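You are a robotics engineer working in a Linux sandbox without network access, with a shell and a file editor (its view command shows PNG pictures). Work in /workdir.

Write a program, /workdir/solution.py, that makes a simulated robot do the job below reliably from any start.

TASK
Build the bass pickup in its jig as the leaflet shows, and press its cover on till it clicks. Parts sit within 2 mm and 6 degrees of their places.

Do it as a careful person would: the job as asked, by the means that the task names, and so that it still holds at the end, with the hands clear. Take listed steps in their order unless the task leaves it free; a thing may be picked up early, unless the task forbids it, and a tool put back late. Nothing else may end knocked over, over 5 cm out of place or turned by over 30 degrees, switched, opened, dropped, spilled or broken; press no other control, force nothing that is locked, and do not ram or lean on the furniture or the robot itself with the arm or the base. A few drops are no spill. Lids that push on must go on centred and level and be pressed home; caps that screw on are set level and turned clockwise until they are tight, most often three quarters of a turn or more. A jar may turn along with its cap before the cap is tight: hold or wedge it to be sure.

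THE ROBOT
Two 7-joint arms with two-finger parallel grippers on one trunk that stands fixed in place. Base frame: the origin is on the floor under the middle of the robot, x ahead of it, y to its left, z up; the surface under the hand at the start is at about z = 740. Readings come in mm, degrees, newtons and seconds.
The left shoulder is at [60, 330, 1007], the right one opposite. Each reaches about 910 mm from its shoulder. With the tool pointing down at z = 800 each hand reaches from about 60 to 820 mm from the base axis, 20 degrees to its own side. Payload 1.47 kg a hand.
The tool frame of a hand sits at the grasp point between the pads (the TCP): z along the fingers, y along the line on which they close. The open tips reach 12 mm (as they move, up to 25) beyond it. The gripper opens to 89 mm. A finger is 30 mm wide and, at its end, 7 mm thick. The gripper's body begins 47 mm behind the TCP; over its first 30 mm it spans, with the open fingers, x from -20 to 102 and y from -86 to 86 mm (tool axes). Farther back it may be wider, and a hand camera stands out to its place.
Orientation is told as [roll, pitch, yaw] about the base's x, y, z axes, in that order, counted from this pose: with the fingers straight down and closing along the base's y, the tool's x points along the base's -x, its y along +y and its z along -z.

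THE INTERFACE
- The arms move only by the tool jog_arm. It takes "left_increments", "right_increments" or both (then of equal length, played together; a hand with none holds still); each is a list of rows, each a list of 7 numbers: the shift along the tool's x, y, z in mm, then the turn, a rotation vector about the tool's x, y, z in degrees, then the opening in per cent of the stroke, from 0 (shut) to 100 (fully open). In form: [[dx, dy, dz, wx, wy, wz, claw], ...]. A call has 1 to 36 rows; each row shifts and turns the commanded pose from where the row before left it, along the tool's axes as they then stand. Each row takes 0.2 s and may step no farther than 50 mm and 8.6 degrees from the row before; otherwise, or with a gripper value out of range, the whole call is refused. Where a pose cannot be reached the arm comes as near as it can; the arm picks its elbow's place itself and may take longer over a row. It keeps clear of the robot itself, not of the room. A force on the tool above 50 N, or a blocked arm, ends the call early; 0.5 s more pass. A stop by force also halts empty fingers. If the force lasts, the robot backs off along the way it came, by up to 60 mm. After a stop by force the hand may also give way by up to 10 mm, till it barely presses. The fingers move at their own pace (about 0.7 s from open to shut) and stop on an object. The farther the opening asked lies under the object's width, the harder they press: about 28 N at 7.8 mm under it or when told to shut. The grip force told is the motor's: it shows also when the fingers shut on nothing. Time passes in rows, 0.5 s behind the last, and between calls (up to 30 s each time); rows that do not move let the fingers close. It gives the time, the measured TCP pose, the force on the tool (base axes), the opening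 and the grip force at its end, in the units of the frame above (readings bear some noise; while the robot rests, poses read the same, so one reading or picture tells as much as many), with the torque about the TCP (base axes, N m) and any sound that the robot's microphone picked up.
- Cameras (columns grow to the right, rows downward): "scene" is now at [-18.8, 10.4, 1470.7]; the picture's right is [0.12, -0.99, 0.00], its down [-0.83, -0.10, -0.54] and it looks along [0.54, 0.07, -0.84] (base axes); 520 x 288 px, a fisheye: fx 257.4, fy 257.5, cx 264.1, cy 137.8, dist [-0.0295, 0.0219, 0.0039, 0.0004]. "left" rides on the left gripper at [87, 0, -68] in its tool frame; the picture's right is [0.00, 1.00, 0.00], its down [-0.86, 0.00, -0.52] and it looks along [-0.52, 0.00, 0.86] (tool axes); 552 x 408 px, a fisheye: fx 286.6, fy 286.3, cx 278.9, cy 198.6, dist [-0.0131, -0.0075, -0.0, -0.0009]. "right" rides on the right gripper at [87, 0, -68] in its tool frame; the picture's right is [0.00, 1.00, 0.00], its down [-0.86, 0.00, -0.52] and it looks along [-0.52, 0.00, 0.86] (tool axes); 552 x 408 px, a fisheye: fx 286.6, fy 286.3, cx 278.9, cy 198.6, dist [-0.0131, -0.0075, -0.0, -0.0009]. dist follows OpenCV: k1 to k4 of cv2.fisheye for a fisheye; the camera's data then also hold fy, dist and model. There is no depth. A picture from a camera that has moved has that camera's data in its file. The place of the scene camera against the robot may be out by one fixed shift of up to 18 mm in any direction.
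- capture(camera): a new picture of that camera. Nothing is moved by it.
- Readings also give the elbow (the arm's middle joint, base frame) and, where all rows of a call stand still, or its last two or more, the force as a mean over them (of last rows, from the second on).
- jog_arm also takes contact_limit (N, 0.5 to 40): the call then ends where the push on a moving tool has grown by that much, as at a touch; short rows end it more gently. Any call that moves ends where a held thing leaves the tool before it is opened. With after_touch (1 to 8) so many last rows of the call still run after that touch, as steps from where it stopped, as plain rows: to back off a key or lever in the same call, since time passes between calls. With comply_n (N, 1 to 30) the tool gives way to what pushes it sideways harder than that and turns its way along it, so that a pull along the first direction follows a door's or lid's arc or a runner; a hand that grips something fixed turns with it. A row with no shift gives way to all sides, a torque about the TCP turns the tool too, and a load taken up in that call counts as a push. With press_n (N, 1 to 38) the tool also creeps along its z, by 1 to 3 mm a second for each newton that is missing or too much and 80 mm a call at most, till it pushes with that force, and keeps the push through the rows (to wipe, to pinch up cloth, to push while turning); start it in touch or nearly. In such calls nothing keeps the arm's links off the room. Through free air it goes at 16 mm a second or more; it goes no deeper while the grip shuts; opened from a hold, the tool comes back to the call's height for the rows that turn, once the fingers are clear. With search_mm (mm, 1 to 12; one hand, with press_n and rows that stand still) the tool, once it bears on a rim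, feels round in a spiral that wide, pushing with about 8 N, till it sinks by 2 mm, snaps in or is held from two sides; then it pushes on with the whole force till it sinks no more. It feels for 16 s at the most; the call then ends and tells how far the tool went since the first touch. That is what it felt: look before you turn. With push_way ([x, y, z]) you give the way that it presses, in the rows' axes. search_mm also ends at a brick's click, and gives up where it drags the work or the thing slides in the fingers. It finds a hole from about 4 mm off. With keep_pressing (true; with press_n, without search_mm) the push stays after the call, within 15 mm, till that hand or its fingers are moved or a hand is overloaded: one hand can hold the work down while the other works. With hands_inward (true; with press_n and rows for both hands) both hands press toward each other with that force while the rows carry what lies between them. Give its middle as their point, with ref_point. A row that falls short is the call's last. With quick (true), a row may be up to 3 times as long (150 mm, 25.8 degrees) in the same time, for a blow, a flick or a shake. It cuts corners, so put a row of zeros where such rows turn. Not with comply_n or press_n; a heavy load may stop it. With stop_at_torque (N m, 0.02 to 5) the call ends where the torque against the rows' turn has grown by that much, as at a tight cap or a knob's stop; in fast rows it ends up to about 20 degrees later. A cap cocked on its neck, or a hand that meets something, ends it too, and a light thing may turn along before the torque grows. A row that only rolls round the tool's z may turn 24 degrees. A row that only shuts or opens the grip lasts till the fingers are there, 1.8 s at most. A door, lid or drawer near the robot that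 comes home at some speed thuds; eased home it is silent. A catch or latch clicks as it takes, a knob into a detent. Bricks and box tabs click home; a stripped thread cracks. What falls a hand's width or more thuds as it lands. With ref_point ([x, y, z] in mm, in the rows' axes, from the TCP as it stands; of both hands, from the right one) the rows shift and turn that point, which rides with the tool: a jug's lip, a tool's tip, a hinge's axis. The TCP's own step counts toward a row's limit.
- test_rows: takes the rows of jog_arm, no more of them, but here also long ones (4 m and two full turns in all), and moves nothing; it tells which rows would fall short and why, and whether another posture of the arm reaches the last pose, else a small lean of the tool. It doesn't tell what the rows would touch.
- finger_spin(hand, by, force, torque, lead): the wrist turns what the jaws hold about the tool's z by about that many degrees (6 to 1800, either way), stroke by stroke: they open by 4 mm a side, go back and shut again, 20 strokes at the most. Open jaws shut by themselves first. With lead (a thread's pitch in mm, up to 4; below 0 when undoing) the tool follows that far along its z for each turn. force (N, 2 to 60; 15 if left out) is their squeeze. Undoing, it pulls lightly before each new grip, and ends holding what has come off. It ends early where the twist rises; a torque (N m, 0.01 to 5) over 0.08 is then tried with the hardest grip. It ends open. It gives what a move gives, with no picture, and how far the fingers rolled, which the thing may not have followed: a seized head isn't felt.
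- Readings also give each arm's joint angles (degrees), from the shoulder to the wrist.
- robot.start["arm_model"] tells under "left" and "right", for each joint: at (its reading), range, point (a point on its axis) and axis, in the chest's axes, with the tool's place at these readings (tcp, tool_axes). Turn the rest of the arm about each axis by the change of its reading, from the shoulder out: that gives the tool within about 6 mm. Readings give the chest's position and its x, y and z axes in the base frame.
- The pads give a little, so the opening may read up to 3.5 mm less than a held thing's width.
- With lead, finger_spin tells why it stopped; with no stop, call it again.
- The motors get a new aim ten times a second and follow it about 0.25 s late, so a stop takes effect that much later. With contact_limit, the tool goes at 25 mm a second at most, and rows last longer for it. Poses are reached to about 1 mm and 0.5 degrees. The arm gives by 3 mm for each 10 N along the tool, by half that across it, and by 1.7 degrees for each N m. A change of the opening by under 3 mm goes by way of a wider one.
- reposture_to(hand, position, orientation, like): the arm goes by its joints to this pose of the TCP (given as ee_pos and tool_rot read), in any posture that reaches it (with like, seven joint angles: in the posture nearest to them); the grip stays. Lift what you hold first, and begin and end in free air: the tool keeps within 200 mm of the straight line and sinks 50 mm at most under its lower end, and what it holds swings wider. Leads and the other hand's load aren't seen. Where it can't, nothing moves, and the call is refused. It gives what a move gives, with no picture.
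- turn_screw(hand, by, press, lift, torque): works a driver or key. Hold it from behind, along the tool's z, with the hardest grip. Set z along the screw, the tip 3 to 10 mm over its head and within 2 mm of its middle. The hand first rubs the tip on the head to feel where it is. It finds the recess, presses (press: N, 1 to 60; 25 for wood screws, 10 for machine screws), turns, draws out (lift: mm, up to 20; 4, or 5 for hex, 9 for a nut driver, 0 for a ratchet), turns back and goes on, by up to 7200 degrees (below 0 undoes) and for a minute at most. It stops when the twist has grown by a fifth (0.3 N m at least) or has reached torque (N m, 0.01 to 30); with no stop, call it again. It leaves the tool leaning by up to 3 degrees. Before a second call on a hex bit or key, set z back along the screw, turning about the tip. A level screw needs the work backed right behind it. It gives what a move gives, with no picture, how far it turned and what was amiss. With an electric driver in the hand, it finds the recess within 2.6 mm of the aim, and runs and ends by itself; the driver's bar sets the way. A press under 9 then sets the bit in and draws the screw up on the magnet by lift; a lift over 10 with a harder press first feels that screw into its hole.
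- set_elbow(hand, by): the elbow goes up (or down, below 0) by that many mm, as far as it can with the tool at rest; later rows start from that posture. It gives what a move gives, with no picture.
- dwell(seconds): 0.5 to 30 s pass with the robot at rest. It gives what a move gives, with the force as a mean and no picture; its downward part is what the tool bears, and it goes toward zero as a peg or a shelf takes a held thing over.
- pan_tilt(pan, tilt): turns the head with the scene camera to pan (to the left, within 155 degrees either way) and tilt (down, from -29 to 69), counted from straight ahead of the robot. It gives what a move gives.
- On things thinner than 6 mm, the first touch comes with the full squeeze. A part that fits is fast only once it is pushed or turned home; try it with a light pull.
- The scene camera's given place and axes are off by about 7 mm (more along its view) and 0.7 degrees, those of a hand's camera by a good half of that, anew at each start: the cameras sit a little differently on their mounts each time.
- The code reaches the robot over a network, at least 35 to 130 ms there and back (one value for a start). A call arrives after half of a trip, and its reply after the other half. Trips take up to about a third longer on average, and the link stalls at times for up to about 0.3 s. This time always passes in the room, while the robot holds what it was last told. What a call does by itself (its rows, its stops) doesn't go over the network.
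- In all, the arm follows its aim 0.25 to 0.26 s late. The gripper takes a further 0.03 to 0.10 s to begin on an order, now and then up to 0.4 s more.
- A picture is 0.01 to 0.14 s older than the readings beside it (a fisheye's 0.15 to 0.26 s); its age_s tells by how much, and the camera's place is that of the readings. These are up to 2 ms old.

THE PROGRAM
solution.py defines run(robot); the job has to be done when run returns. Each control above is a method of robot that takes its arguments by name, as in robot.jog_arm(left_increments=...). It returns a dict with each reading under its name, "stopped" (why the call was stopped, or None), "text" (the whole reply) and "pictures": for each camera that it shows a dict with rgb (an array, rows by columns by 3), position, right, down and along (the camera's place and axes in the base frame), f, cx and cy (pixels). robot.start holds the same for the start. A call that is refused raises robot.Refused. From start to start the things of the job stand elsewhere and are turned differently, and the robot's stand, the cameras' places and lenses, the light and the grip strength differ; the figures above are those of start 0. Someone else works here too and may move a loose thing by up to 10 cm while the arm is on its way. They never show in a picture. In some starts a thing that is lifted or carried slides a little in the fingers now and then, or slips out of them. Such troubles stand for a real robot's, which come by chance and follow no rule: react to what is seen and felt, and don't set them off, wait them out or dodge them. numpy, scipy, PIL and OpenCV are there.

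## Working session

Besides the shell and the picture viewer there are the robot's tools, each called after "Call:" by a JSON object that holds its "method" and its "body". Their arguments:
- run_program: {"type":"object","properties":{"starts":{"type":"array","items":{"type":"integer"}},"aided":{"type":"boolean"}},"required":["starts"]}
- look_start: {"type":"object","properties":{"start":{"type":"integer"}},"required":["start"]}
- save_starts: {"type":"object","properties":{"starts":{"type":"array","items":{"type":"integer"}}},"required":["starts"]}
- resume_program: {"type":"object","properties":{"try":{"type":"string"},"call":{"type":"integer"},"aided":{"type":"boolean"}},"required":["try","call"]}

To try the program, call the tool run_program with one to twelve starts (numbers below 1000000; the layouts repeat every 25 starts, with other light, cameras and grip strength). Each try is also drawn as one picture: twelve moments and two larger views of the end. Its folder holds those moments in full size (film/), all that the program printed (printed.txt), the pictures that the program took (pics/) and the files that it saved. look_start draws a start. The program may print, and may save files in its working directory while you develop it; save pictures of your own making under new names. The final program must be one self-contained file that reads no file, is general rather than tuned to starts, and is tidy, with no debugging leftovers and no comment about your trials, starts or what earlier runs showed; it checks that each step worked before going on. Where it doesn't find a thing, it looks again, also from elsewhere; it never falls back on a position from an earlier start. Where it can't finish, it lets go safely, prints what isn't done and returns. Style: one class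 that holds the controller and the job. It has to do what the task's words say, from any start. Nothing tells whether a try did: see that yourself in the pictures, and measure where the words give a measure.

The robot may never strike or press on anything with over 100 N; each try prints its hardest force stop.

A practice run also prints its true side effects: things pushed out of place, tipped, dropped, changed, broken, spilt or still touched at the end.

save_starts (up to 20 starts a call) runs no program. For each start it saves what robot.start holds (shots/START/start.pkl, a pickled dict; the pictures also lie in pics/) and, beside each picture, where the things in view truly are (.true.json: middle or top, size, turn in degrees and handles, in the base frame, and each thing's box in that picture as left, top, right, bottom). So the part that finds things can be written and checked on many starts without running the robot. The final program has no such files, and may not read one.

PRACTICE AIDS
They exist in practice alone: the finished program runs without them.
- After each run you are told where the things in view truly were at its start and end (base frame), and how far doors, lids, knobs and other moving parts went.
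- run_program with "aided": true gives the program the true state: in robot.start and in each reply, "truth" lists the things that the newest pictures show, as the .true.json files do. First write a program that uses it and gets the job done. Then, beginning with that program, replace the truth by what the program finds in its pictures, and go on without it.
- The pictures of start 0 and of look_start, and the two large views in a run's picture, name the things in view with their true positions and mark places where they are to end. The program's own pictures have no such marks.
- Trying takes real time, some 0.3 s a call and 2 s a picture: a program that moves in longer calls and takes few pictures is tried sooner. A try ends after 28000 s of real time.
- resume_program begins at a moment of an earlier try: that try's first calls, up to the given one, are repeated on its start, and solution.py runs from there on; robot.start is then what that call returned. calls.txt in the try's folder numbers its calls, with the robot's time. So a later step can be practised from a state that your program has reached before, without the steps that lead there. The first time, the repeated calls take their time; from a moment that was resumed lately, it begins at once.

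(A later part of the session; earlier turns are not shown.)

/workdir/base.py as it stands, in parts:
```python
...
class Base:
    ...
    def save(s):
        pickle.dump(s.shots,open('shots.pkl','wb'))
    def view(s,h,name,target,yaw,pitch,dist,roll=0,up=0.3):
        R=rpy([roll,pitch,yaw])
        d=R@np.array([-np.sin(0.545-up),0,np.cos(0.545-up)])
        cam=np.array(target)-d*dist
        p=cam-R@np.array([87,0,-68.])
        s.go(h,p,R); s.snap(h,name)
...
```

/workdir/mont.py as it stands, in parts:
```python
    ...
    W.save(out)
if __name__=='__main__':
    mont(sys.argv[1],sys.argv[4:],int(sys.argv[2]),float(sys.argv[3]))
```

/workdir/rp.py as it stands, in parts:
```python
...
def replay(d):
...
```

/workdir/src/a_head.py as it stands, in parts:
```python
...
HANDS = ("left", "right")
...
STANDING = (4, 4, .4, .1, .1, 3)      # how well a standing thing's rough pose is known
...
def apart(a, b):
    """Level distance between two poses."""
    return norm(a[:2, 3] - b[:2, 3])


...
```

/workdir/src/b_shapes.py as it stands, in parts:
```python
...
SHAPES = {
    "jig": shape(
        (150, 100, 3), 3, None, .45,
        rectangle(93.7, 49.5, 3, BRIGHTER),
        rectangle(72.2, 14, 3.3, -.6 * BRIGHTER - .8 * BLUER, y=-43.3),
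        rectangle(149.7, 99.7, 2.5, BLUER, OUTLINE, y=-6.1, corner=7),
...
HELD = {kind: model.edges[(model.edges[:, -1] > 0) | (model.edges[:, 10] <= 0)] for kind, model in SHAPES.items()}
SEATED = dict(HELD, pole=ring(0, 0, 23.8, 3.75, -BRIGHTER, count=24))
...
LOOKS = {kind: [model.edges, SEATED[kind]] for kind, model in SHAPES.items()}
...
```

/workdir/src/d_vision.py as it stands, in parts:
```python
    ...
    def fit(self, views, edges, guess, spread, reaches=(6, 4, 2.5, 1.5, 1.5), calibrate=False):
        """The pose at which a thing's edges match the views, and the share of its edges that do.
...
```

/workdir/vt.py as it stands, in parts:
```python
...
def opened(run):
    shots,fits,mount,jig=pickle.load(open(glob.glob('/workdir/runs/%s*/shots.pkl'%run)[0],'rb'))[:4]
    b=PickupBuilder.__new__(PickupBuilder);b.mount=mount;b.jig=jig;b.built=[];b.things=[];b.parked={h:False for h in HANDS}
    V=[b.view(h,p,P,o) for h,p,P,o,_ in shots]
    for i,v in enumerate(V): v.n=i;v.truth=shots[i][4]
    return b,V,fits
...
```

```bash
cd /workdir; cat rp.py; cat d1.py d2.py d3.py ex.py; cat vt.py; cat ed.py; ls keep310 | head -20; ls keep310 | wc -l; nproc; df -h /workdir | tail -1; ls runs
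```

```text
from vt import *
import json,os
from PIL import Image
def replay(d):
    fs=sorted((f for f in glob.glob(d+'/*.json') if 'scene' not in f and 'true' not in f),key=lambda f:int(os.path.basename(f).split('_')[0]))
    b=PickupBuilder.__new__(PickupBuilder);b.jig={};b.built=[];b.things=[];b.parked={h:False for h in HANDS};b.mount={};b.lost=np.eye(4);b.tries=0
    V=[]
    M=frame((87,0,-68));M[:3,:3]=Rotation.from_matrix(np.c_[(0,1,0),(-.857,0,-.515),(-.515,0,.857)]).as_matrix()
    for f in fs:
        p=json.load(open(f));p['rgb']=np.array(Image.open(f[:-4]+'png').convert('RGB'));n,h=os.path.basename(f)[:-5].split('_')
        C=frame(p['position']);C[:3,:3]=Rotation.from_matrix(np.c_[p['right'],p['down'],p['along']]).as_matrix()
        if n=='000':
            T=tool((0,0,0),0);m=inv(T)@C;m[:3,3]=(87,0,-68);b.mount[h]=m;continue
        v=b.view(h,p,C@inv(b.mount[h]),89);v.n=int(n);V.append(v)
    return b,V
from rp import *
b,V=replay('keep310')
rough=b.find(V[:1],'jig',1,[],TABLE+JIG_FLOOR)[0].pose;J={}
for h,vs in (('left',V[1:6]),('right',V[6:11])):
    rough,m=b.fit(vs,SHAPES['jig'].edges,rough,(10,10,5,.05,.05,3),(24,16,12,8,5,3,2,1.5,1.5),calibrate=True);J[h]=rough;print(h,show(rough),m)
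b.jig=J
pickle.dump((b.mount,J),open('cal310.pkl','wb'))
S=V[11:19]
for it in b.identify(S,sorted(k for k,_ in STEPS)): print(it.kind,show(it.pose))
for k,P in (('cover',frame((537,-184,740),94)),('rest',frame((531,22,740),-95)),('holder',frame((685,-130,740),-90)),('bar',frame((531,22,754),-95))):
    sc=[(round(float(s),2)) for p,s in b.seek(S,k,SHAPES[k].edges,P[2,3]) if apart(p,P)<10]
    for v in b.showing(S,P):
        Q,m=b.fit([v],SHAPES[k].edges,P,STANDING);M=SHAPES[k]
        face=[(x*M.size[0],y*M.size[1],M.face) for x in (-.22,0,.22) for y in (-.3,.3)]
        print(k,v.n,v.hand,'seek',sc,'match',round(m,2),'least',M.least,'warmth',b.warmth(v,apply(Q,face)),M.warmth)
from rp import *
b,V=replay('keep310');b.mount,b.jig=pickle.load(open('cal310.pkl','rb'))
out=[]
for v in V[27:]:
    z=b.camera(v)[2,3]
    if abs(z-999)<5:
        if out and out[-1]!='SURVEY': out.append('SURVEY')
    else: out.append('%d%s(%d,%d,%d)'%(v.n,v.hand[0],*v.tool[:3,3]))
s=' '.join(out).split('SURVEY')
for x in s[:10]: print(x[:900]);print()
from rp import *
b,V=replay('keep310');b.mount,b.jig=pickle.load(open('cal310.pkl','rb'))
P=frame((537,-184,740),94);ims=[]
vs=sorted([v for v in V if v.hand=='right' and b.showing([v],P)],key=lambda v:norm(b.camera(v)[:3,3]-P[:3,3]))
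for v in vs[:5]+[w for w in V if w.n==84]:
    Q,m=b.fit([v],SHAPES['cover'].edges,P,STANDING);own,pts,sl,off=b.trace(v,SHAPES['cover'].edges,Q,2.5)
    hole=(abs(own[:,0])<36)&(abs(own[:,1])<20)
    print(v.n,round(norm(b.camera(v)[:3,3]-P[:3,3])),show(Q),round(m,2),'holes',np.nanpercentile(off[hole],(10,50,90)),'outline',np.nanpercentile(off[~hole],(10,50,90)))
    ims.append(overlay(b,v,SHAPES['cover'].edges,Q))
from PIL import Image
Image.fromarray(np.vstack([np.hstack(ims[:3]),np.hstack(ims[3:])])).save('v/a.png')
N={v.n:v for v in V}
others=[thing('jig',b.jig['left'])]
for ns in ((257,263,270,276),(472,478,485,491)):
    b.lost=frame((531,22,760))
    for oth in (others,others+[thing('rest',frame((531,20,740),85))]):
        print(ns,len(oth),[(round(m,2),show(i.pose)) for m,i in sorted(b.search([N[n] for n in ns],'bar',oth,4),key=lambda e:-e[0])[:1]])
import glob,numpy as np,os,sys
from PIL import Image
R=[]
for d in sorted(glob.glob('shots/*')+glob.glob('runs/048*')):
    for h in('left','right'):
        f=d+'/pics/000_%s.png'%h
        if not os.path.exists(f):
            import pickle;a=pickle.load(open(d+'/start.pkl','rb'))['pictures'][h]['rgb']
        else: a=np.array(Image.open(f).convert('RGB'))
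        L=(a/255.)**2.2;bl=np.log(L[...,2]+.004)-np.log(L[...,0]+.004);m=bl>.45
        R.append((np.median(L[m][:,1]) if m.sum()>500 else np.nan,np.median(L[398:406,250:310,1]),np.median(bl[m]),d.split('/')[-1],h))
R.sort(key=lambda r:np.nan_to_num(r[0]))
print(len(R));
for r in R[:10]+R[-14:]: print('%.3f %.3f %.2f %s %s'%r)
print(np.nanpercentile([r[0] for r in R],(1,5,25,50,75,95,99)))
import time,sys,pickle,glob
def build(files,extra=''):
    src=''.join(open('/workdir/src/'+f+'.py').read() for f in files)+extra
    g={};open('/workdir/built','w').write(src);exec(compile(src,'/workdir/built','exec'),g);return g
G=build(['a_head','b_shapes','c_init','c_motion','d_vision','e_plan','f_job']);globals().update(G)
np.set_printoptions(precision=2,suppress=True,linewidth=200)
from crop import sheet
def opened(run):
    shots,fits,mount,jig=pickle.load(open(glob.glob('/workdir/runs/%s*/shots.pkl'%run)[0],'rb'))[:4]
    b=PickupBuilder.__new__(PickupBuilder);b.mount=mount;b.jig=jig;b.built=[];b.things=[];b.parked={h:False for h in HANDS}
    V=[b.view(h,p,P,o) for h,p,P,o,_ in shots]
    for i,v in enumerate(V): v.n=i;v.truth=shots[i][4]
    return b,V,fits
def show(P): return np.r_[P[:3,3],np.degrees(untwist(inv(frame(yaw=heading(P[:3,0])))@P)[3:5]),heading(P[:3,0])]
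def raw(v): return (255*v.light**.4).astype('u1')[::-1,::-1].copy()
def overlay(b,v,edges,P,size=(540,400),reach=1.5,pad=12,dots=True):
    own,pts,sl,off=b.trace(v,edges,P,reach)
    if not len(pts): return np.zeros((size[1],size[0],3),'u1')
    q=b.project(v,pts);lo=q.min(0)-pad;hi=q.max(0)+pad;k=min(size[0]/(hi-lo)[0],size[1]/(hi-lo)[1])
    im=cv2.warpAffine((255*v.light**.35).astype('u1'),np.array([[k,0,-lo[0]*k],[0,k,-lo[1]*k]]),size,flags=cv2.INTER_CUBIC)
    if dots:
      for a,d in zip(q,off): cv2.circle(im,tuple(np.round((a-lo)*k*4).astype(int)),5,(0,255,0) if abs(d)<.6 else (255,0,0) if np.isfinite(d) else (0,0,255),-1,cv2.LINE_AA,2)
    return im[::-1,::-1].copy()
def zoom(b,v,X,half=40,size=320):
    q=b.project(v,apply(inv(b.camera(v)),np.array(X,float)));k=size/2/half
    return cv2.warpAffine((255*v.light**.35).astype('u1'),np.array([[k,0,-(q[0]-half)*k],[0,k,-(q[1]-half)*k]]),(size,size),flags=cv2.INTER_CUBIC)[::-1,::-1].copy()
NAME=dict(holder='pole holder',cover='pickup cover',baseplate='pickup baseplate',rest='magnet rest',coil='wound coil',pole='pole piece',bar='ferrite bar',leaflet='leaflet')
def surveys(run):
    """the view lists of each survey of a run, with the merged truth"""
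    b,V,F=opened(run);out=[];i=0
    issv=[abs(b.camera(v)[2,3]-b.jig['left'][2,3]-240)<5 for v in V]
    while i<len(V):
        if issv[i]:
            j=i
            while j<len(V) and j<i+8 and issv[j]: j+=1
            T=[]
            for v in V[i:j][::-1]:
                for t in v.truth:
                    if not any(u['name']==t['name'] and norm(np.subtract(u['centre'],t['centre']))<6 for u in T): T.append(t)
            if j-i>5: out.append((V[i:j],T))
            i=j
        else: i+=1
    return b,out
def sub(p,a,b):
    p='/workdir/src/'+p+'.py';s=open(p).read();assert a in s,(p,a);open(p,'w').write(s.replace(a,b))
def between(p,a,b,new):
    p='/workdir/src/'+p+'.py';s=open(p).read();i=s.index(a);j=s.index(b,i) if b else len(s);open(p,'w').write(s[:i]+new+s[j:])
000_left.json
000_left.png
000_right.json
000_right.png
000_scene.json
000_scene.png
006_left.json
006_left.png
010_left.json
010_left.png
015_left.json
015_left.png
022_left.json
022_left.png
031_left.json
031_left.png
038_left.json
038_left.png
046_right.json
046_right.png
936
2
/dev/vda        252G  3.4G   78G   5% /
002_start0
003_start0
004_start0
005_start0
006_start0
007_start0
008_start0
009_start0
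010_start0
011_start0
012_start0
013_start0
014_start0
015_start26
016_start25
016_start27
016_start28
016_start29
016_start30
016_start31
016_start32
016_start33
016_start34
016_start35
016_start36
017_start26
018_start26
019_start26
020_start25
020_start32
020_start34
021_start25
021_start30
021_start32
021_start34
022_start25
022_start27
022_start28
022_start29
022_start31
022_start32
022_start33
022_start35
022_start36
023_start26
023_start34
024_start50
024_start51
024_start52
024_start53
024_start54
024_start55
024_start56
024_start57
024_start58
024_start59
024_start60
024_start61
025_start25
025_start26
025_start27
025_start29
025_start30
025_start31
026_start25
026_start26
026_start27
026_start29
026_start30
026_start31
027_start28
027_start32
027_start33
027_start34
027_start35
027_start36
028_start28
028_start32
028_start34
028_start35
028_start36
029_start25
029_start26
029_start27
029_start29
030_start25
031_start25
032_start25
033_start25
034_start25
035_start50
035_start51
035_start52
035_start53
035_start54
035_start55
035_start56
035_start58
036_start75
036_start76
036_start77
036_start78
036_start79
036_start80
036_start81
036_start82
037_start100
037_start101
037_start102
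037_start103
037_start104
037_start76
037_start83
037_start84
037_start85
037_start86
038_start125
038_start126
038_start127
038_start128
038_start129
038_start130
038_start131
038_start132
038_start133
038_start134
039_start150
039_start151
039_start152
039_start153
039_start154
039_start155
039_start156
039_start157
039_start158
039_start159
039_start160
039_start161
040_start175
040_start176
040_start177
040_start178
040_start179
040_start180
040_start181
040_start182
040_start183
040_start184
040_start185
040_start186
041_start12
041_start13
041_start14
041_start15
041_start16
041_start17
041_start18
041_start19
041_start20
041_start21
041_start22
041_start23
043_start37
043_start38
043_start39
043_start40
043_start41
043_start42
043_start43
043_start44
043_start45
043_start46
043_start47
043_start48
044_start37
044_start38
044_start39
044_start40
044_start41
044_start42
044_start43
044_start44
044_start45
044_start46
044_start47
044_start48
045_start37
045_start38
045_start39
045_start40
045_start41
045_start42
045_start43
045_start44
046_start200
046_start201
046_start202
046_start203
046_start204
046_start205
046_start206
046_start207
046_start208
046_start39
046_start42
046_start47
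047_start210
047_start211
047_start212
047_start213
047_start214
047_start216
047_start217
047_start221
047_start222
047_start223
047_start230
047_start232
048_start24
048_start300
048_start301
048_start302
048_start303
048_start304
048_start305
048_start306
048_start307
048_start308
048_start309
048_start310
```

```bash
cd /workdir; time python3 d1.py; cat src/dev_run.py; cat src/c_motion.py
```

```text
left [674.87  58.48 759.05   0.04  -0.05 -90.09] 0.929377145659637
right [675.06  59.9  758.29   0.06   0.   -89.87] 0.7919563058589871
jig [674.87  58.48 759.05   0.04  -0.05 -90.09]
holder [ 685.42 -130.27  740.04    0.      0.     89.77]
baseplate [559.12 260.63 740.3    0.     0.   144.48]
rest [531.46  19.34 740.05   0.     0.    85.04]
coil [707.13 354.56 740.27   0.     0.    16.88]
coil [546.27 142.05 740.33   0.     0.     5.98]
pole [755.13  85.29 740.03   0.     0.    -0.01]
pole [464.55 174.56 740.03   0.     0.    -0.  ]
pole [503.01 -57.52 740.06   0.     0.     0.01]
pole [749.62 -27.03 740.06   0.     0.     0.  ]
pole [612.11 -96.7  740.08   0.     0.    -0.07]
pole [591.84 -32.64 740.07   0.     0.     0.  ]
pole [ 616.99 -140.03  740.07    0.      0.     -0.01]
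pole [580.78  22.44 740.06   0.     0.     0.  ]
bar [531.76  20.73 753.92   0.     0.    85.28]
leaflet [816.27  23.84 740.73   0.     0.   -96.76]
cover 84 right seek [0.96] match 0.6 least 0.5 warmth [0.75 0.75 0.75 0.75 0.75 0.75] 1.3
cover 80 right seek [0.96] match 0.61 least 0.5 warmth [0.75 0.76 0.74 0.74 0.74 0.73] 1.3
rest 80 right seek [0.96] match 1.0 least 0.65 warmth [1.31 1.55 1.31 1.58 1.3  1.27] 2.15
rest 96 left seek [0.96] match 1.0 least 0.65 warmth [2.04 2.04 2.12 2.16 2.87 2.9 ] 2.15
holder 87 right seek [0.96] match 0.99 least 0.55 warmth [1.11 1.17 0.98 1.03 1.03 1.02] 2.15
holder 91 right seek [0.96] match 1.0 least 0.55 warmth [1.84 2.07 1.7  2.11 0.85 1.  ] 2.15
bar 80 right seek [0.82] match 0.87 least 0.45 warmth [0.84 0.83 0.85 0.81 0.84 0.82] 0.83
bar 96 left seek [0.82] match 0.94 least 0.45 warmth [0.85 0.84 0.91 0.86 0.9  0.88] 0.83
import pickle, time, traceback
np.set_printoptions(precision=2,suppress=True,linewidth=220)
NAME=dict(holder='pole holder',cover='pickup cover',baseplate='pickup baseplate',rest='magnet rest',coil='wound coil',pole='pole piece',bar='ferrite bar',leaflet='leaflet')
def six(P): return np.r_[P[:3,3],np.degrees(untwist(inv(frame(yaw=heading(P[:3,0])))@P)[3:5]),heading(P[:3,0])]
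def txt(a):
    if isinstance(a,np.ndarray) and a.shape==(4,4): return str(six(a))
    if isinstance(a,Record): return '<'+' '.join('%s=%s'%(k,txt(v)) for k,v in vars(a).items() if k not in('lens','light'))+'>'
    if isinstance(a,(list,tuple)): return '['+', '.join(txt(v) for v in a)+']' if len(a)<20 else '[%d]'%len(a)
    if isinstance(a,np.ndarray): return str(a) if a.size<13 else 'arr%s'%(a.shape,)
    if isinstance(a,float): return '%.2f'%a
    return str(a)
class Dev(PickupBuilder):
    def say(s,*a): s.logf.write('%6.1f '%s.readings['time']+' '.join(txt(v) for v in a)+'\n');s.logf.flush()
    def __init__(s,robot):
        s.logf=open('log.txt','w');s.shots=[];s.fits=[];s.quiet=0;s.seen=[];s.strays=[]
        super().__init__(robot);s.first=[t for t in robot.start.get('truth') or [] if t['name'] in NAME.values()]
    def call(s,control,**k):
        o=super().call(control,**k)
        if (o.get('stopped') and 'as much as was asked' not in o['stopped']) or o.get('heard') or any('out of reach' in q for q in o):
            s.say('  !!',control,o.get('stopped'),o.get('heard'),[(q,o[q]) for q in o if 'out of reach' in q],*[(h,o[h+'_ee_pos'],o[h+'_opening']) for h in HANDS if not s.parked[h]])
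        s.watch(control,o)
        return o
    def watch(s,control,o):
        T=o.get('truth') or [];held=None
        if s.load and s.claw[s.load.hand]==0:
            P=s.pose(s.load.hand);want=apply(P@s.load.pose,(0,0,SHAPES[s.load.kind].size[2]/2))
            c=[t for t in T if t['name']==NAME[s.load.kind.split()[-1]]]
            if c:
                held=min(c,key=lambda t:norm(want-t['centre']));rel=apply(inv(P),held['centre'])
                key=getattr(s.load,'rel',None)
                if key is None: s.load.rel=rel
                elif norm(rel-key)>1.6: s.say('  ~~ SLID',s.load.kind,rel-key,held['centre'],'tilt',held['tilt'],'open',s.opening(s.load.hand),control);s.load.rel=rel
        for t in T:
            if t is held or t['name'] not in NAME.values(): continue
            same=[u for u in s.seen if u['name']==t['name'] and norm(np.subtract(u['centre'],t['centre']))<1.8]
            if not same:
                s.seen.append(t)
                if s.things and not any(NAME.get(i.kind)==t['name'] and norm(i.pose[:2,3]-t['centre'][:2])<2.5 for i in s.things) and t['name']!='leaflet' and not(norm(s.jig['left'][:2,3]-t['centre'][:2])<40 and t['tilt']<3):
                    s.say('  ~~ NEW',t['name'],t['centre'],t['yaw'],t['tilt'],control,*[s.pose(h)[:3,3] for h in HANDS if not s.parked[h]])
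    def set_fingers(s,hand,opening):
        super().set_fingers(hand,opening)
        if opening==0: s.say('    shut',s.opening(hand),s.readings[hand+'_gripper_force'])
    def look(s,hand):
        s.call("dwell",seconds=.5);o=s.robot.capture(camera=hand)
        v=s.view(hand,o['pictures'][hand],s.pose(hand),s.opening(hand));v.n=len(s.shots)
        s.truth=o.get('truth') or []
        s.shots.append((hand,v.lens,v.tool,v.opening,s.truth));return v
    def fit(s,views,edges,guess,spread,*a,**k):
        P,q=super().fit(views,edges,guess,spread,*a,**k)
        if not s.quiet and sum(f[1]==[v.n for v in views] for f in s.fits[-3:])<3:
            name=[n+':'+kk for n,d in (('T',{x:m.edges for x,m in SHAPES.items()}),('H',HELD),('S',SEATED),('D',{'pole':LOOKS['pole'][1]})) for kk,e in d.items() if e is edges] or ['?:?']
            near=[t for t in s.truth if t['name']==NAME.get(name[0].split(':')[1].split()[-1]) and norm(np.subtract(t['centre'][:2],P[:2,3]))<12]
            s.say('    fit',name[0],[v.n for v in views],P,'q',q,'d',six(inv(guess)@P),*[(t['centre'][:2],t['foot_top_z'][0],t['yaw'],t['tilt']) for t in near[:1]])
            s.fits.append((name[0],[v.n for v in views],guess,P,q))
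        return P,q
    def find(s,*a,**k):
        s.quiet+=1
        try: r=super().find(*a,**k)
        finally: s.quiet-=1
        s.say('  find',a[1],a[2],[np.round(six(i.pose)[[0,1,5]]) for i in r]);return r
    def feel(s,hand,goal,*a,**k):
        r=super().feel(hand,goal,*a,**k)
        s.say('    feel',r,'at',s.pose(hand)[:3,3],'miss',s.pose(hand)[:3,3]-goal[:3,3],'F',s.readings[hand+'_wrist_force']);return r
    def identify(s,*a):
        r=super().identify(*a)
        for t in s.first:
            if not any(NAME.get(i.kind)==t['name'] and norm(i.pose[:2,3]-t['centre'][:2])<5 for i in r) and t['name']!='leaflet': s.say('  ~~ GONE',t['name'],t['centre'])
        s.first=[];return r
    def search(s,views,kind,others,count):
        s.quiet+=1;t=time.time()
        try: r=super().search(views,kind,others,count)
        finally: s.quiet-=1
        s.strays.append((kind,[v.n for v in views],[(o.kind,o.pose) for o in others],count,s.lost))
        s.say('  search',kind,[v.n for v in views][:3],'t',round(time.time()-t),*[x for m,i in sorted(r,key=lambda e:-e[0])[:1] for x in (m,i.pose)]);return r
def logged(name):
    f=getattr(PickupBuilder,name)
    def g(s,*a,**k):
        if name!='see_load': s.say(name,*a)
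        try: r=f(s,*a,**k)
        except Setback as e: s.say('SETBACK in',name,e);raise
        except Exception: s.say(traceback.format_exc());raise
        if name=='see_load': s.say(' -> load',s.load.pose)
        if r is not None: s.say(' ->',name,r)
        return r
    setattr(Dev,name,g)
for n in 'survey take see_load insert inspect press_cover drag put_down find_stray push_home slide'.split():
    if hasattr(PickupBuilder,n): logged(n)
def run(robot):
    b=Dev(robot);t=time.time()
    try: b.run()
    except Exception as e:
        b.say(traceback.format_exc());print('EXC',repr(e))
    print('built',len(b.built),'robot time',b.readings['time'],'real',round(time.time()-t))
    pickle.dump((b.shots,b.fits,b.mount,b.jig,b.strays),open('shots.pkl','wb'))
    # ------------------------------------------------------------------ motion

    def call(self, control, **arguments):
        reply = getattr(self.robot, control)(**arguments)
        self.readings.update(reply)
        self.heard += str(reply.get("heard", ""))
        return reply

    def pose(self, hand):
        roll, pitch, yaw = self.readings[hand + "_tool_rot"]
        return tool(self.readings[hand + "_ee_pos"], yaw, pitch, roll)

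    def opening(self, hand):
        return self.readings[hand + "_opening"]

    def forget_aim(self, hand, doubt):
        self.aim[hand], self.doubt[hand] = self.pose(hand), SCATTER * doubt

    def correct_aim(self, hand):
        """Kalman update of the commanded pose, about which the arm's joints stick and slip."""
        aim, pose, doubt = self.aim[hand], self.pose(hand), self.doubt[hand]
        miss = np.r_[pose[:3, 3] - aim[:3, 3], untwist(pose @ inv(aim))[3:]]
        if norm(miss[:3]) > 4:
            return self.forget_aim(hand, 2)
        gain = doubt @ inv(doubt + SCATTER)
        change = gain @ miss
        self.aim[hand] = twist(np.r_[0, 0, 0, change[3:]]) @ aim
        self.aim[hand][:3, 3] = aim[:3, 3] + change[:3]
        self.doubt[hand] = doubt - gain @ doubt

    def move(self, hand, *path, opening=None, step=40., rest=1, **options):
        """Takes the tool straight through the poses of path. Returns why it stopped short, or None."""
        if opening is not None:
            self.claw[hand] = float(np.clip(100 * opening / STROKE, 0, 100))
        rows, aims = [], [self.aim[hand]]
        for goal in path:
            origin = aims[-1]
            way = untwist(inv(origin) @ goal)
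            count = int(max(1, np.ceil(norm(way[:3]) / step), np.ceil(np.degrees(norm(way[3:])) / 7)))
            for i in range(1, count + 1):
                row = untwist(inv(aims[-1]) @ origin @ twist(way * i / count))
                row = np.round(np.r_[row[:3], np.degrees(row[3:])], 1)
                rows.append(row.tolist() + [self.claw[hand]])
                aims.append(aims[-1] @ twist(np.r_[row[:3], np.radians(row[3:])]))
        rows += [[0.] * 6 + [self.claw[hand]]] * rest
        for i in range(0, len(rows), 36):
            reply = self.call("jog_arm", **{hand + "_increments": rows[i:i + 36]}, **options)
            stop = reply["stopped"] or next((key for key in reply if "out of reach" in key), None)
            if stop:
                break
        lever = np.eye(6)
        lever[:3, 3:] = np.cross(aims[-1][:3, 3] - aims[0][:3, 3], np.eye(3))
        self.doubt[hand] = lever @ self.doubt[hand] @ lever.T + SCATTER / 500
        self.aim[hand] = aims[-1]
        if stop or "press_n" in options:
            self.forget_aim(hand, 1 if stop else 30)
        elif norm(reply[hand + "_wrist_force"]) < 3:
            self.correct_aim(hand)
        if self.load and self.load.hand == hand:
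            self.lost = self.pose(hand)
            if self.opening(hand) < 3:
                kind, self.load = self.load.kind, None
                self.set_fingers(hand, 12)        # lest the part is carried off by a thin edge
                raise Setback(f"the {kind} slipped out of the fingers")
        return stop

    def go(self, hand, *path, **options):
        """A move through free air: any stop is a setback."""
        stop = self.move(hand, *path, **options)
        if stop:
            raise Setback(stop)

    def feel(self, hand, goal, limit=3., step=1.):
        """Goes gently toward goal and tells whether something was touched on the way."""
        stop = self.move(hand, goal, step=step, rest=0, contact_limit=limit)
        if stop and "as much as was asked" not in stop:
            raise Setback(stop)
        return bool(stop)

    def set_fingers(self, hand, opening):
        self.move(hand, opening=opening, rest=3)

    def rise(self, hand, height=TRAVEL_Z):
        """Straight up, slowly at first."""
        for dz, step in ((8, 2), (np.inf, 25)):
            dz = min(dz, height - self.aim[hand][2, 3])
            if dz > 1:
                if self.move(hand, raised(self.aim[hand], dz), step=step, rest=0):
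                    self.go(hand, raised(self.aim[hand], min(dz, max(0, height - self.aim[hand][2, 3]))), step=step)

    def wrist_turn(self, hand, pose):
        """The tool's yaw, counted from the one that puts the camera straight away from the shoulder."""
        return wrap(heading(pose[:3, 1]) + 90 - heading(pose[:3, 3] - SHOULDER[hand]))

    def stretch(self, hand, pose):
        """How far the wrist is from the shoulder at a tool pose."""
        flange = pose[:3, 3] - 247 * pose[:3, 2]
        inward = SHOULDER[hand] - flange
        inward = inward - pose[:3, 2] * (inward @ pose[:3, 2])
        return norm(flange + 76 * inward / norm(inward) - SHOULDER[hand])

    def in_reach(self, hand, pose, reach=REACH):
        return abs(self.wrist_turn(hand, pose)) < (130 if tilt(pose) < 55 else 45) and all(
            200 < self.stretch(hand, raised(pose, dz)) < reach + dz / 14 for dz in (0, max(0, TRAVEL_Z - pose[2, 3])))

    def drawn_in(self, hand, pose):
        """A tool pose, drawn toward the shoulder till it is in reach and clear of the leaflet."""
        leaflet = [points_of([item]) for item in self.things if item.kind == "leaflet"]
        inward = apply(frame(yaw=heading(SHOULDER[hand] - pose[:3, 3])), (4, 0, 0))
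        while self.stretch(hand, pose) > REACH or (leaflet and self.clearance(pose, 0, leaflet[0]) < 1.5):
            pose = shifted(pose, inward)
        return pose

    def aloft(self, hand, pose):
        """A tool pose, raised to where the fingers or their load may cross the table."""
        height = TRAVEL_Z
        if self.load and self.load.hand == hand:
            underside = apply(pose @ self.load.pose, SHAPES[self.load.kind].corners)[:, 2].min()
            near_jig = np.clip((190 - apart(pose, self.jig[hand])) / 40, 0, 1)
            height = pose[2, 3] - underside + self.table(hand) + 36 + 20 * near_jig * bool(self.built)
        return raised(pose, max(0, height - pose[2, 3]))

    def wound_up(self, hand):
        """Whether leaning far has left the arm with its upper arm or its wrist turned over, which cuts its reach."""
        joints = self.readings[hand + "_joint angles"]
        return abs(joints[2]) > 90 or abs(joints[4]) > 120 or joints[5] < 0

    def travel(self, hand, goal, opening=None):
        """Over the table to goal, with the other arm parked and the wrist turning the way that it can."""
        self.park(HANDS[hand == "left"])
        far = apart(self.aim[hand], goal) > 12 or norm(untwist(inv(self.aim[hand]) @ goal)[3:]) > .2
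        if far and self.wound_up(hand):
            self.park(hand)
        self.parked[hand] = False
        if far:
            self.rise(hand, self.aloft(hand, self.aim[hand])[2, 3])
            ends = self.aim[hand], goal
            yaws = [self.wrist_turn(hand, end) + heading(end[:3, 3] - SHOULDER[hand]) + 180 for end in ends]
            leans = [untwist(inv(tool((0, 0, 0), yaw)) @ end)[3:] for yaw, end in zip(yaws, ends)]
            count = int(max(norm(ends[1][:3, 3] - ends[0][:3, 3]) / 33, abs(yaws[1] - yaws[0]) / 6.3,
                            np.degrees(norm(leans[1] - leans[0])) / 5)) + 1
            path = [tool((1 - t) * ends[0][:3, 3] + t * ends[1][:3, 3], (1 - t) * yaws[0] + t * yaws[1])
                    @ twist(np.r_[0, 0, 0, (1 - t) * leans[0] + t * leans[1]])
                    for t in np.arange(1, count + 1) / count]
            path = [self.drawn_in(hand, self.aloft(hand, pose)) for pose in path]
            self.go(hand, *path, opening=opening, rest=2)
            if np.allclose(path[-1], goal, atol=.01):
                return
        self.go(hand, goal, opening=opening, step=20, rest=2)

    def repose(self, hand, pose, joints):
        """Takes the arm by its joints to a tool pose, in the posture nearest to the given one."""
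        angles = Rotation.from_matrix(pose[:3, :3] * (-1, 1, -1)).as_euler("xyz", degrees=True)
        self.call("reposture_to", hand=hand, position=pose[:3, 3].tolist(), orientation=angles.tolist(),
                  like=list(joints))
        self.forget_aim(hand, 1)

    def pose_at(self, hand, joints):
        """The tool pose at some joint angles."""
        arm = self.robot.start["arm_model"][hand]
        pose = frame(arm["tcp"])
        pose[:3, :3] = np.transpose(arm["tool_axes"])
        for angle, point, axis in zip(np.radians(joints - arm["at"])[::-1], arm["point"][::-1], arm["axis"][::-1]):
            pose = frame(point) @ twist(np.r_[0, 0, 0, angle * np.array(axis)]) @ inv(frame(point)) @ pose
        return shifted(pose, self.readings["chest position"])

    def unwind(self, hand):
        """Takes an arm that has wound itself up one step back: first upward, then joint by joint."""
        now = np.array(self.readings[hand + "_joint angles"])
        way = PARK_JOINTS - now
        way[[1, 3]] = (-10, 110) - now[[1, 3]]
        if abs(way[[1, 3]]).max() > 25:
            way[[0, 2, 4, 5, 6]] /= 10
        for joints in now + way.clip(-30, 30) * self.chance.uniform(0, 1, (20, 7)):
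            pose = self.pose_at(hand, joints)
            if pose[2, 3] > min(self.pose(hand)[2, 3], 950):
                with suppress(self.robot.Refused):
                    return self.repose(hand, pose, joints.tolist())

    def park(self, hand):
        """Puts the arm aside, elbow up and wrist in the middle of its range."""
        if self.parked[hand]:
            return
        with suppress(Setback):       # a joint at its end may hinder the rise, but not a change of posture
            self.rise(hand, TRAVEL_Z + 20)
        for _ in range(40):
            with suppress(self.robot.Refused):
                self.repose(hand, tool(PARK[hand], 180), PARK_JOINTS)
                self.parked[hand] = True
                return
            self.unwind(hand)
        raise Setback(f"the {hand} arm finds no way aside")
real	0m11.797s
user	0m10.475s
sys	0m1.297s
```

```bash
cd /workdir; python3 - <<'E'
from rp import *
b,V=replay('keep310')
S=V[11:19]
from PIL import Image
ims=[v.lens['rgb'][::-1,::-1] for v in S]
Image.fromarray(np.vstack([np.hstack([ims[0],ims[4],ims[5]]),np.hstack([ims[3],ims[6],ims[7]])])).save('v/a.png')
print([ (v.n,v.hand,round(v.table_blue,2)) for v in S])
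E
```

```text
[(80, 'right', np.float64(0.74)), (84, 'right', np.float64(0.75)), (87, 'right', np.float64(0.75)), (91, 'right', np.float64(0.73)), (96, 'left', np.float64(0.72)), (99, 'left', np.float64(0.69)), (103, 'left', np.float64(0.69)), (106, 'left', np.float64(0.71))]
```

View /workdir/v/a.png

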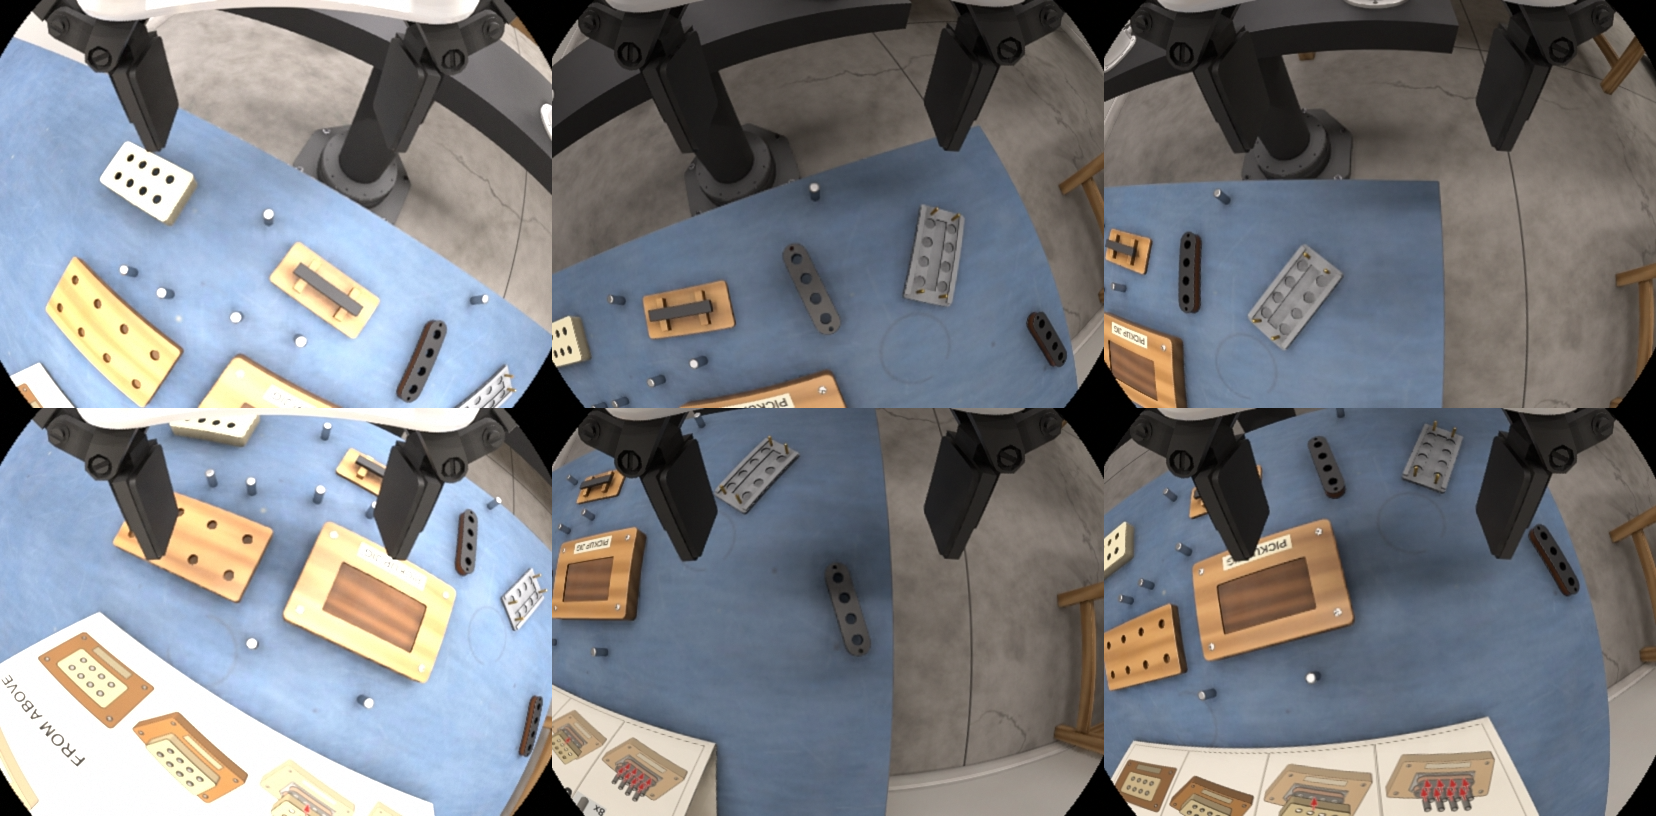

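```bash
cd /workdir; ls runs/046_start200 runs/047_start210; cat > ox.py <<'E'
# fits of dev runs replayed under synthetic exposure
from vt import *
import collections
def expose(b,v,k,rng=np.random.default_rng(0)):
    p=dict(v.lens);L=(p['rgb']/255.)**2.2*k
    a=255*L.clip(0,1)**(1/2.2)
    if k<1: a=a+rng.normal(0,1.2,a.shape)
    p['rgb']=np.round(a).clip(0,255).astype('u1')
    w=b.view(v.hand,p,v.tool,v.opening);w.n=v.n;w.truth=v.truth;return w
def gains(V,target):
    g={}
    for h in HANDS:
        m=[]
        for v in [v for v in V if v.hand==h][:10]:
            L=v.light;bl=np.log(L[...,2]+.004)-np.log(L[...,0]+.004);m.append(np.median(L[bl>v.table_blue-.25][:,1]))
        g[h]=target/np.median(m) if target else 1
    return g
def edges_of(name):
    t,k=name.split(':')
    return {'T':lambda:SHAPES[k].edges,'H':lambda:HELD[k],'S':lambda:SEATED[k],'D':lambda:LOOKS['pole'][1]}[t]()
def spread_of(name,P,b):
    t,k=name.split(':')
    injig=apart(P,b.jig['left'])<45 and P[2,3]<b.jig['left'][2,3]+10
    if injig: return 'S',{"pole": (.3, .3, 3, .1, .1, .1), "bar": (2, 2, .1, .1, .1, 2)}.get(k,(2,)*6)
    if t=='H': return 'H',(1,1,1.2,1,1,.5) if k=='pole' else (1.5,.3,.8,1,3,.5)
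    return t,STANDING
if __name__=='__main__':
    R=collections.defaultdict(list);T=[float(x) for x in sys.argv[1].split(',')]
    for run in sys.argv[2:]:
        b,V,F=opened(run);G_={t:gains(V,t) for t in T}
        for name,ns,guess,P,q in F:
            if q<.6 or '?' in name or 'fallen' in name: continue
            t,sp=spread_of(name,P,b);k=name.split(':')[1]
            b.built=[0]*(5 if k in('pole','cover') else 0)
            row=[]
            for tg in T:
                vs=[expose(b,V[n],G_[tg][V[n].hand]) for n in ns]
                Q,m=b.fit(vs,edges_of(name),guess,sp);row.append((m,apart(Q,P),Q[2,3]-P[2,3]))
            R[t+':'+k].append(row)
    for k in sorted(R):
        A=np.array(R[k]);print('%-12s %3d'%(k,len(A)),' | '.join('m %.2f %.2f %.2f d %.2f %.2f z %.1f'%(*np.percentile(A[:,i,0],(0,10,50)),*np.percentile(A[:,i,1],(50,100)),abs(A[:,i,2]).max()) for i in range(len(T))))
E
python3 - <<'E'
import sys;sys.argv=['x']
from rp import *
from ox import gains
b,V=replay('keep310');print(gains(V,1))
E
time python3 ox.py 0,.45,.65,.03 046_start200 046_start201 046_start202 046_start203 046_start204 046_start205 046_start206 046_start207
```

```text
runs/046_start200:
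calls.txt
film.png
log.txt
printed.txt
solution.py

runs/047_start210:
calls.txt
film.png
log.txt
printed.txt
solution.py
{'left': np.float32(6.293406), 'right': np.float32(1.9327354)}Traceback (most recent call last):
  File "/workdir/ox.py", line 30, in <module>
    b,V,F=opened(run);G_={t:gains(V,t) for t in T}
          ~~~~~~^^^^^
  File "/workdir/vt.py", line 9, in opened
    shots,fits,mount,jig=pickle.load(open(glob.glob('/workdir/runs/%s*/shots.pkl'%run)[0],'rb'))[:4]
                                          ~~~~~~~~~~~~~~~~~~~~~~~~~~~~~~~~~~~~~~~~~~~~^^^
IndexError: list index out of range

real	0m0.467s
user	0m0.604s
sys	0m0.034s
```

```bash
cd /workdir; ls runs/*/shots.pkl 2>/dev/null | tr '\n' ' '; echo; ls -d runs/*/pics | tr '\n' ' '; ls -la keep.pkl; ls runs/048_start300 runs/048_start300/pics | head -20
```

```text
runs/002_start0/shots.pkl runs/003_start0/shots.pkl runs/004_start0/shots.pkl runs/006_start0/shots.pkl runs/008_start0/shots.pkl runs/009_start0/shots.pkl runs/010_start0/shots.pkl runs/011_start0/shots.pkl runs/012_start0/shots.pkl runs/013_start0/shots.pkl runs/014_start0/shots.pkl runs/015_start26/shots.pkl runs/016_start25/shots.pkl runs/016_start27/shots.pkl runs/016_start28/shots.pkl runs/016_start29/shots.pkl runs/016_start30/shots.pkl runs/016_start31/shots.pkl runs/016_start32/shots.pkl runs/016_start33/shots.pkl runs/016_start34/shots.pkl runs/016_start35/shots.pkl runs/016_start36/shots.pkl runs/017_start26/shots.pkl runs/018_start26/shots.pkl runs/025_start25/shots.pkl runs/025_start26/shots.pkl runs/025_start27/shots.pkl runs/025_start29/shots.pkl runs/025_start30/shots.pkl runs/025_start31/shots.pkl runs/028_start28/shots.pkl runs/038_start130/shots.pkl 
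runs/048_start24/pics runs/048_start300/pics runs/048_start301/pics runs/048_start302/pics runs/048_start303/pics runs/048_start304/pics runs/048_start305/pics runs/048_start306/pics runs/048_start307/pics runs/048_start308/pics runs/048_start309/pics runs/048_start310/pics -rw-r--r-- 1 agent agent 31232 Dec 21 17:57 keep.pkl
runs/048_start300:
calls.txt
film
film.png
pics
printed.txt
solution.py

runs/048_start300/pics:
000_left.json
000_left.png
000_right.json
000_right.png
000_scene.json
000_scene.png
006_left.json
006_left.png
010_left.json
010_left.png
015_left.json
```

```bash
cd /workdir; ls -la runs/016*/shots.pkl runs/025*/shots.pkl runs/038*/shots.pkl | awk '{print $5,$9}' | tr '\n' ' '; echo; time python3 ox.py 0,.5,.7,.03 016_start25 016_start27 016_start28 016_start29 016_start30 016_start31 016_start32 016_start33 038_start130
```

```text
14925313 runs/016_start25/shots.pkl 14926118 runs/016_start27/shots.pkl 14924987 runs/016_start28/shots.pkl 14924588 runs/016_start29/shots.pkl 14925422 runs/016_start30/shots.pkl 14924866 runs/016_start31/shots.pkl 14926119 runs/016_start32/shots.pkl 14922803 runs/016_start33/shots.pkl 14925164 runs/016_start34/shots.pkl 14925164 runs/016_start35/shots.pkl 14924826 runs/016_start36/shots.pkl 35287706 runs/025_start25/shots.pkl 25104835 runs/025_start26/shots.pkl 25107875 runs/025_start27/shots.pkl 31887741 runs/025_start29/shots.pkl 25106425 runs/025_start30/shots.pkl 35288295 runs/025_start31/shots.pkl 27823606 runs/038_start130/shots.pkl Traceback (most recent call last):
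  File "/workdir/ox.py", line 30, in <module>
    b,V,F=opened(run);G_={t:gains(V,t) for t in T}
          ~~~~~~^^^^^
  File "/workdir/vt.py", line 9, in opened
    shots,fits,mount,jig=pickle.load(open(glob.glob('/workdir/runs/%s*/shots.pkl'%run)[0],'rb'))[:4]
    ^^^^^^^^^^^^^^^^^^^^
ValueError: not enough values to unpack (expected 4, got 3)

real	0m0.415s
user	0m0.516s
sys	0m0.052s
```

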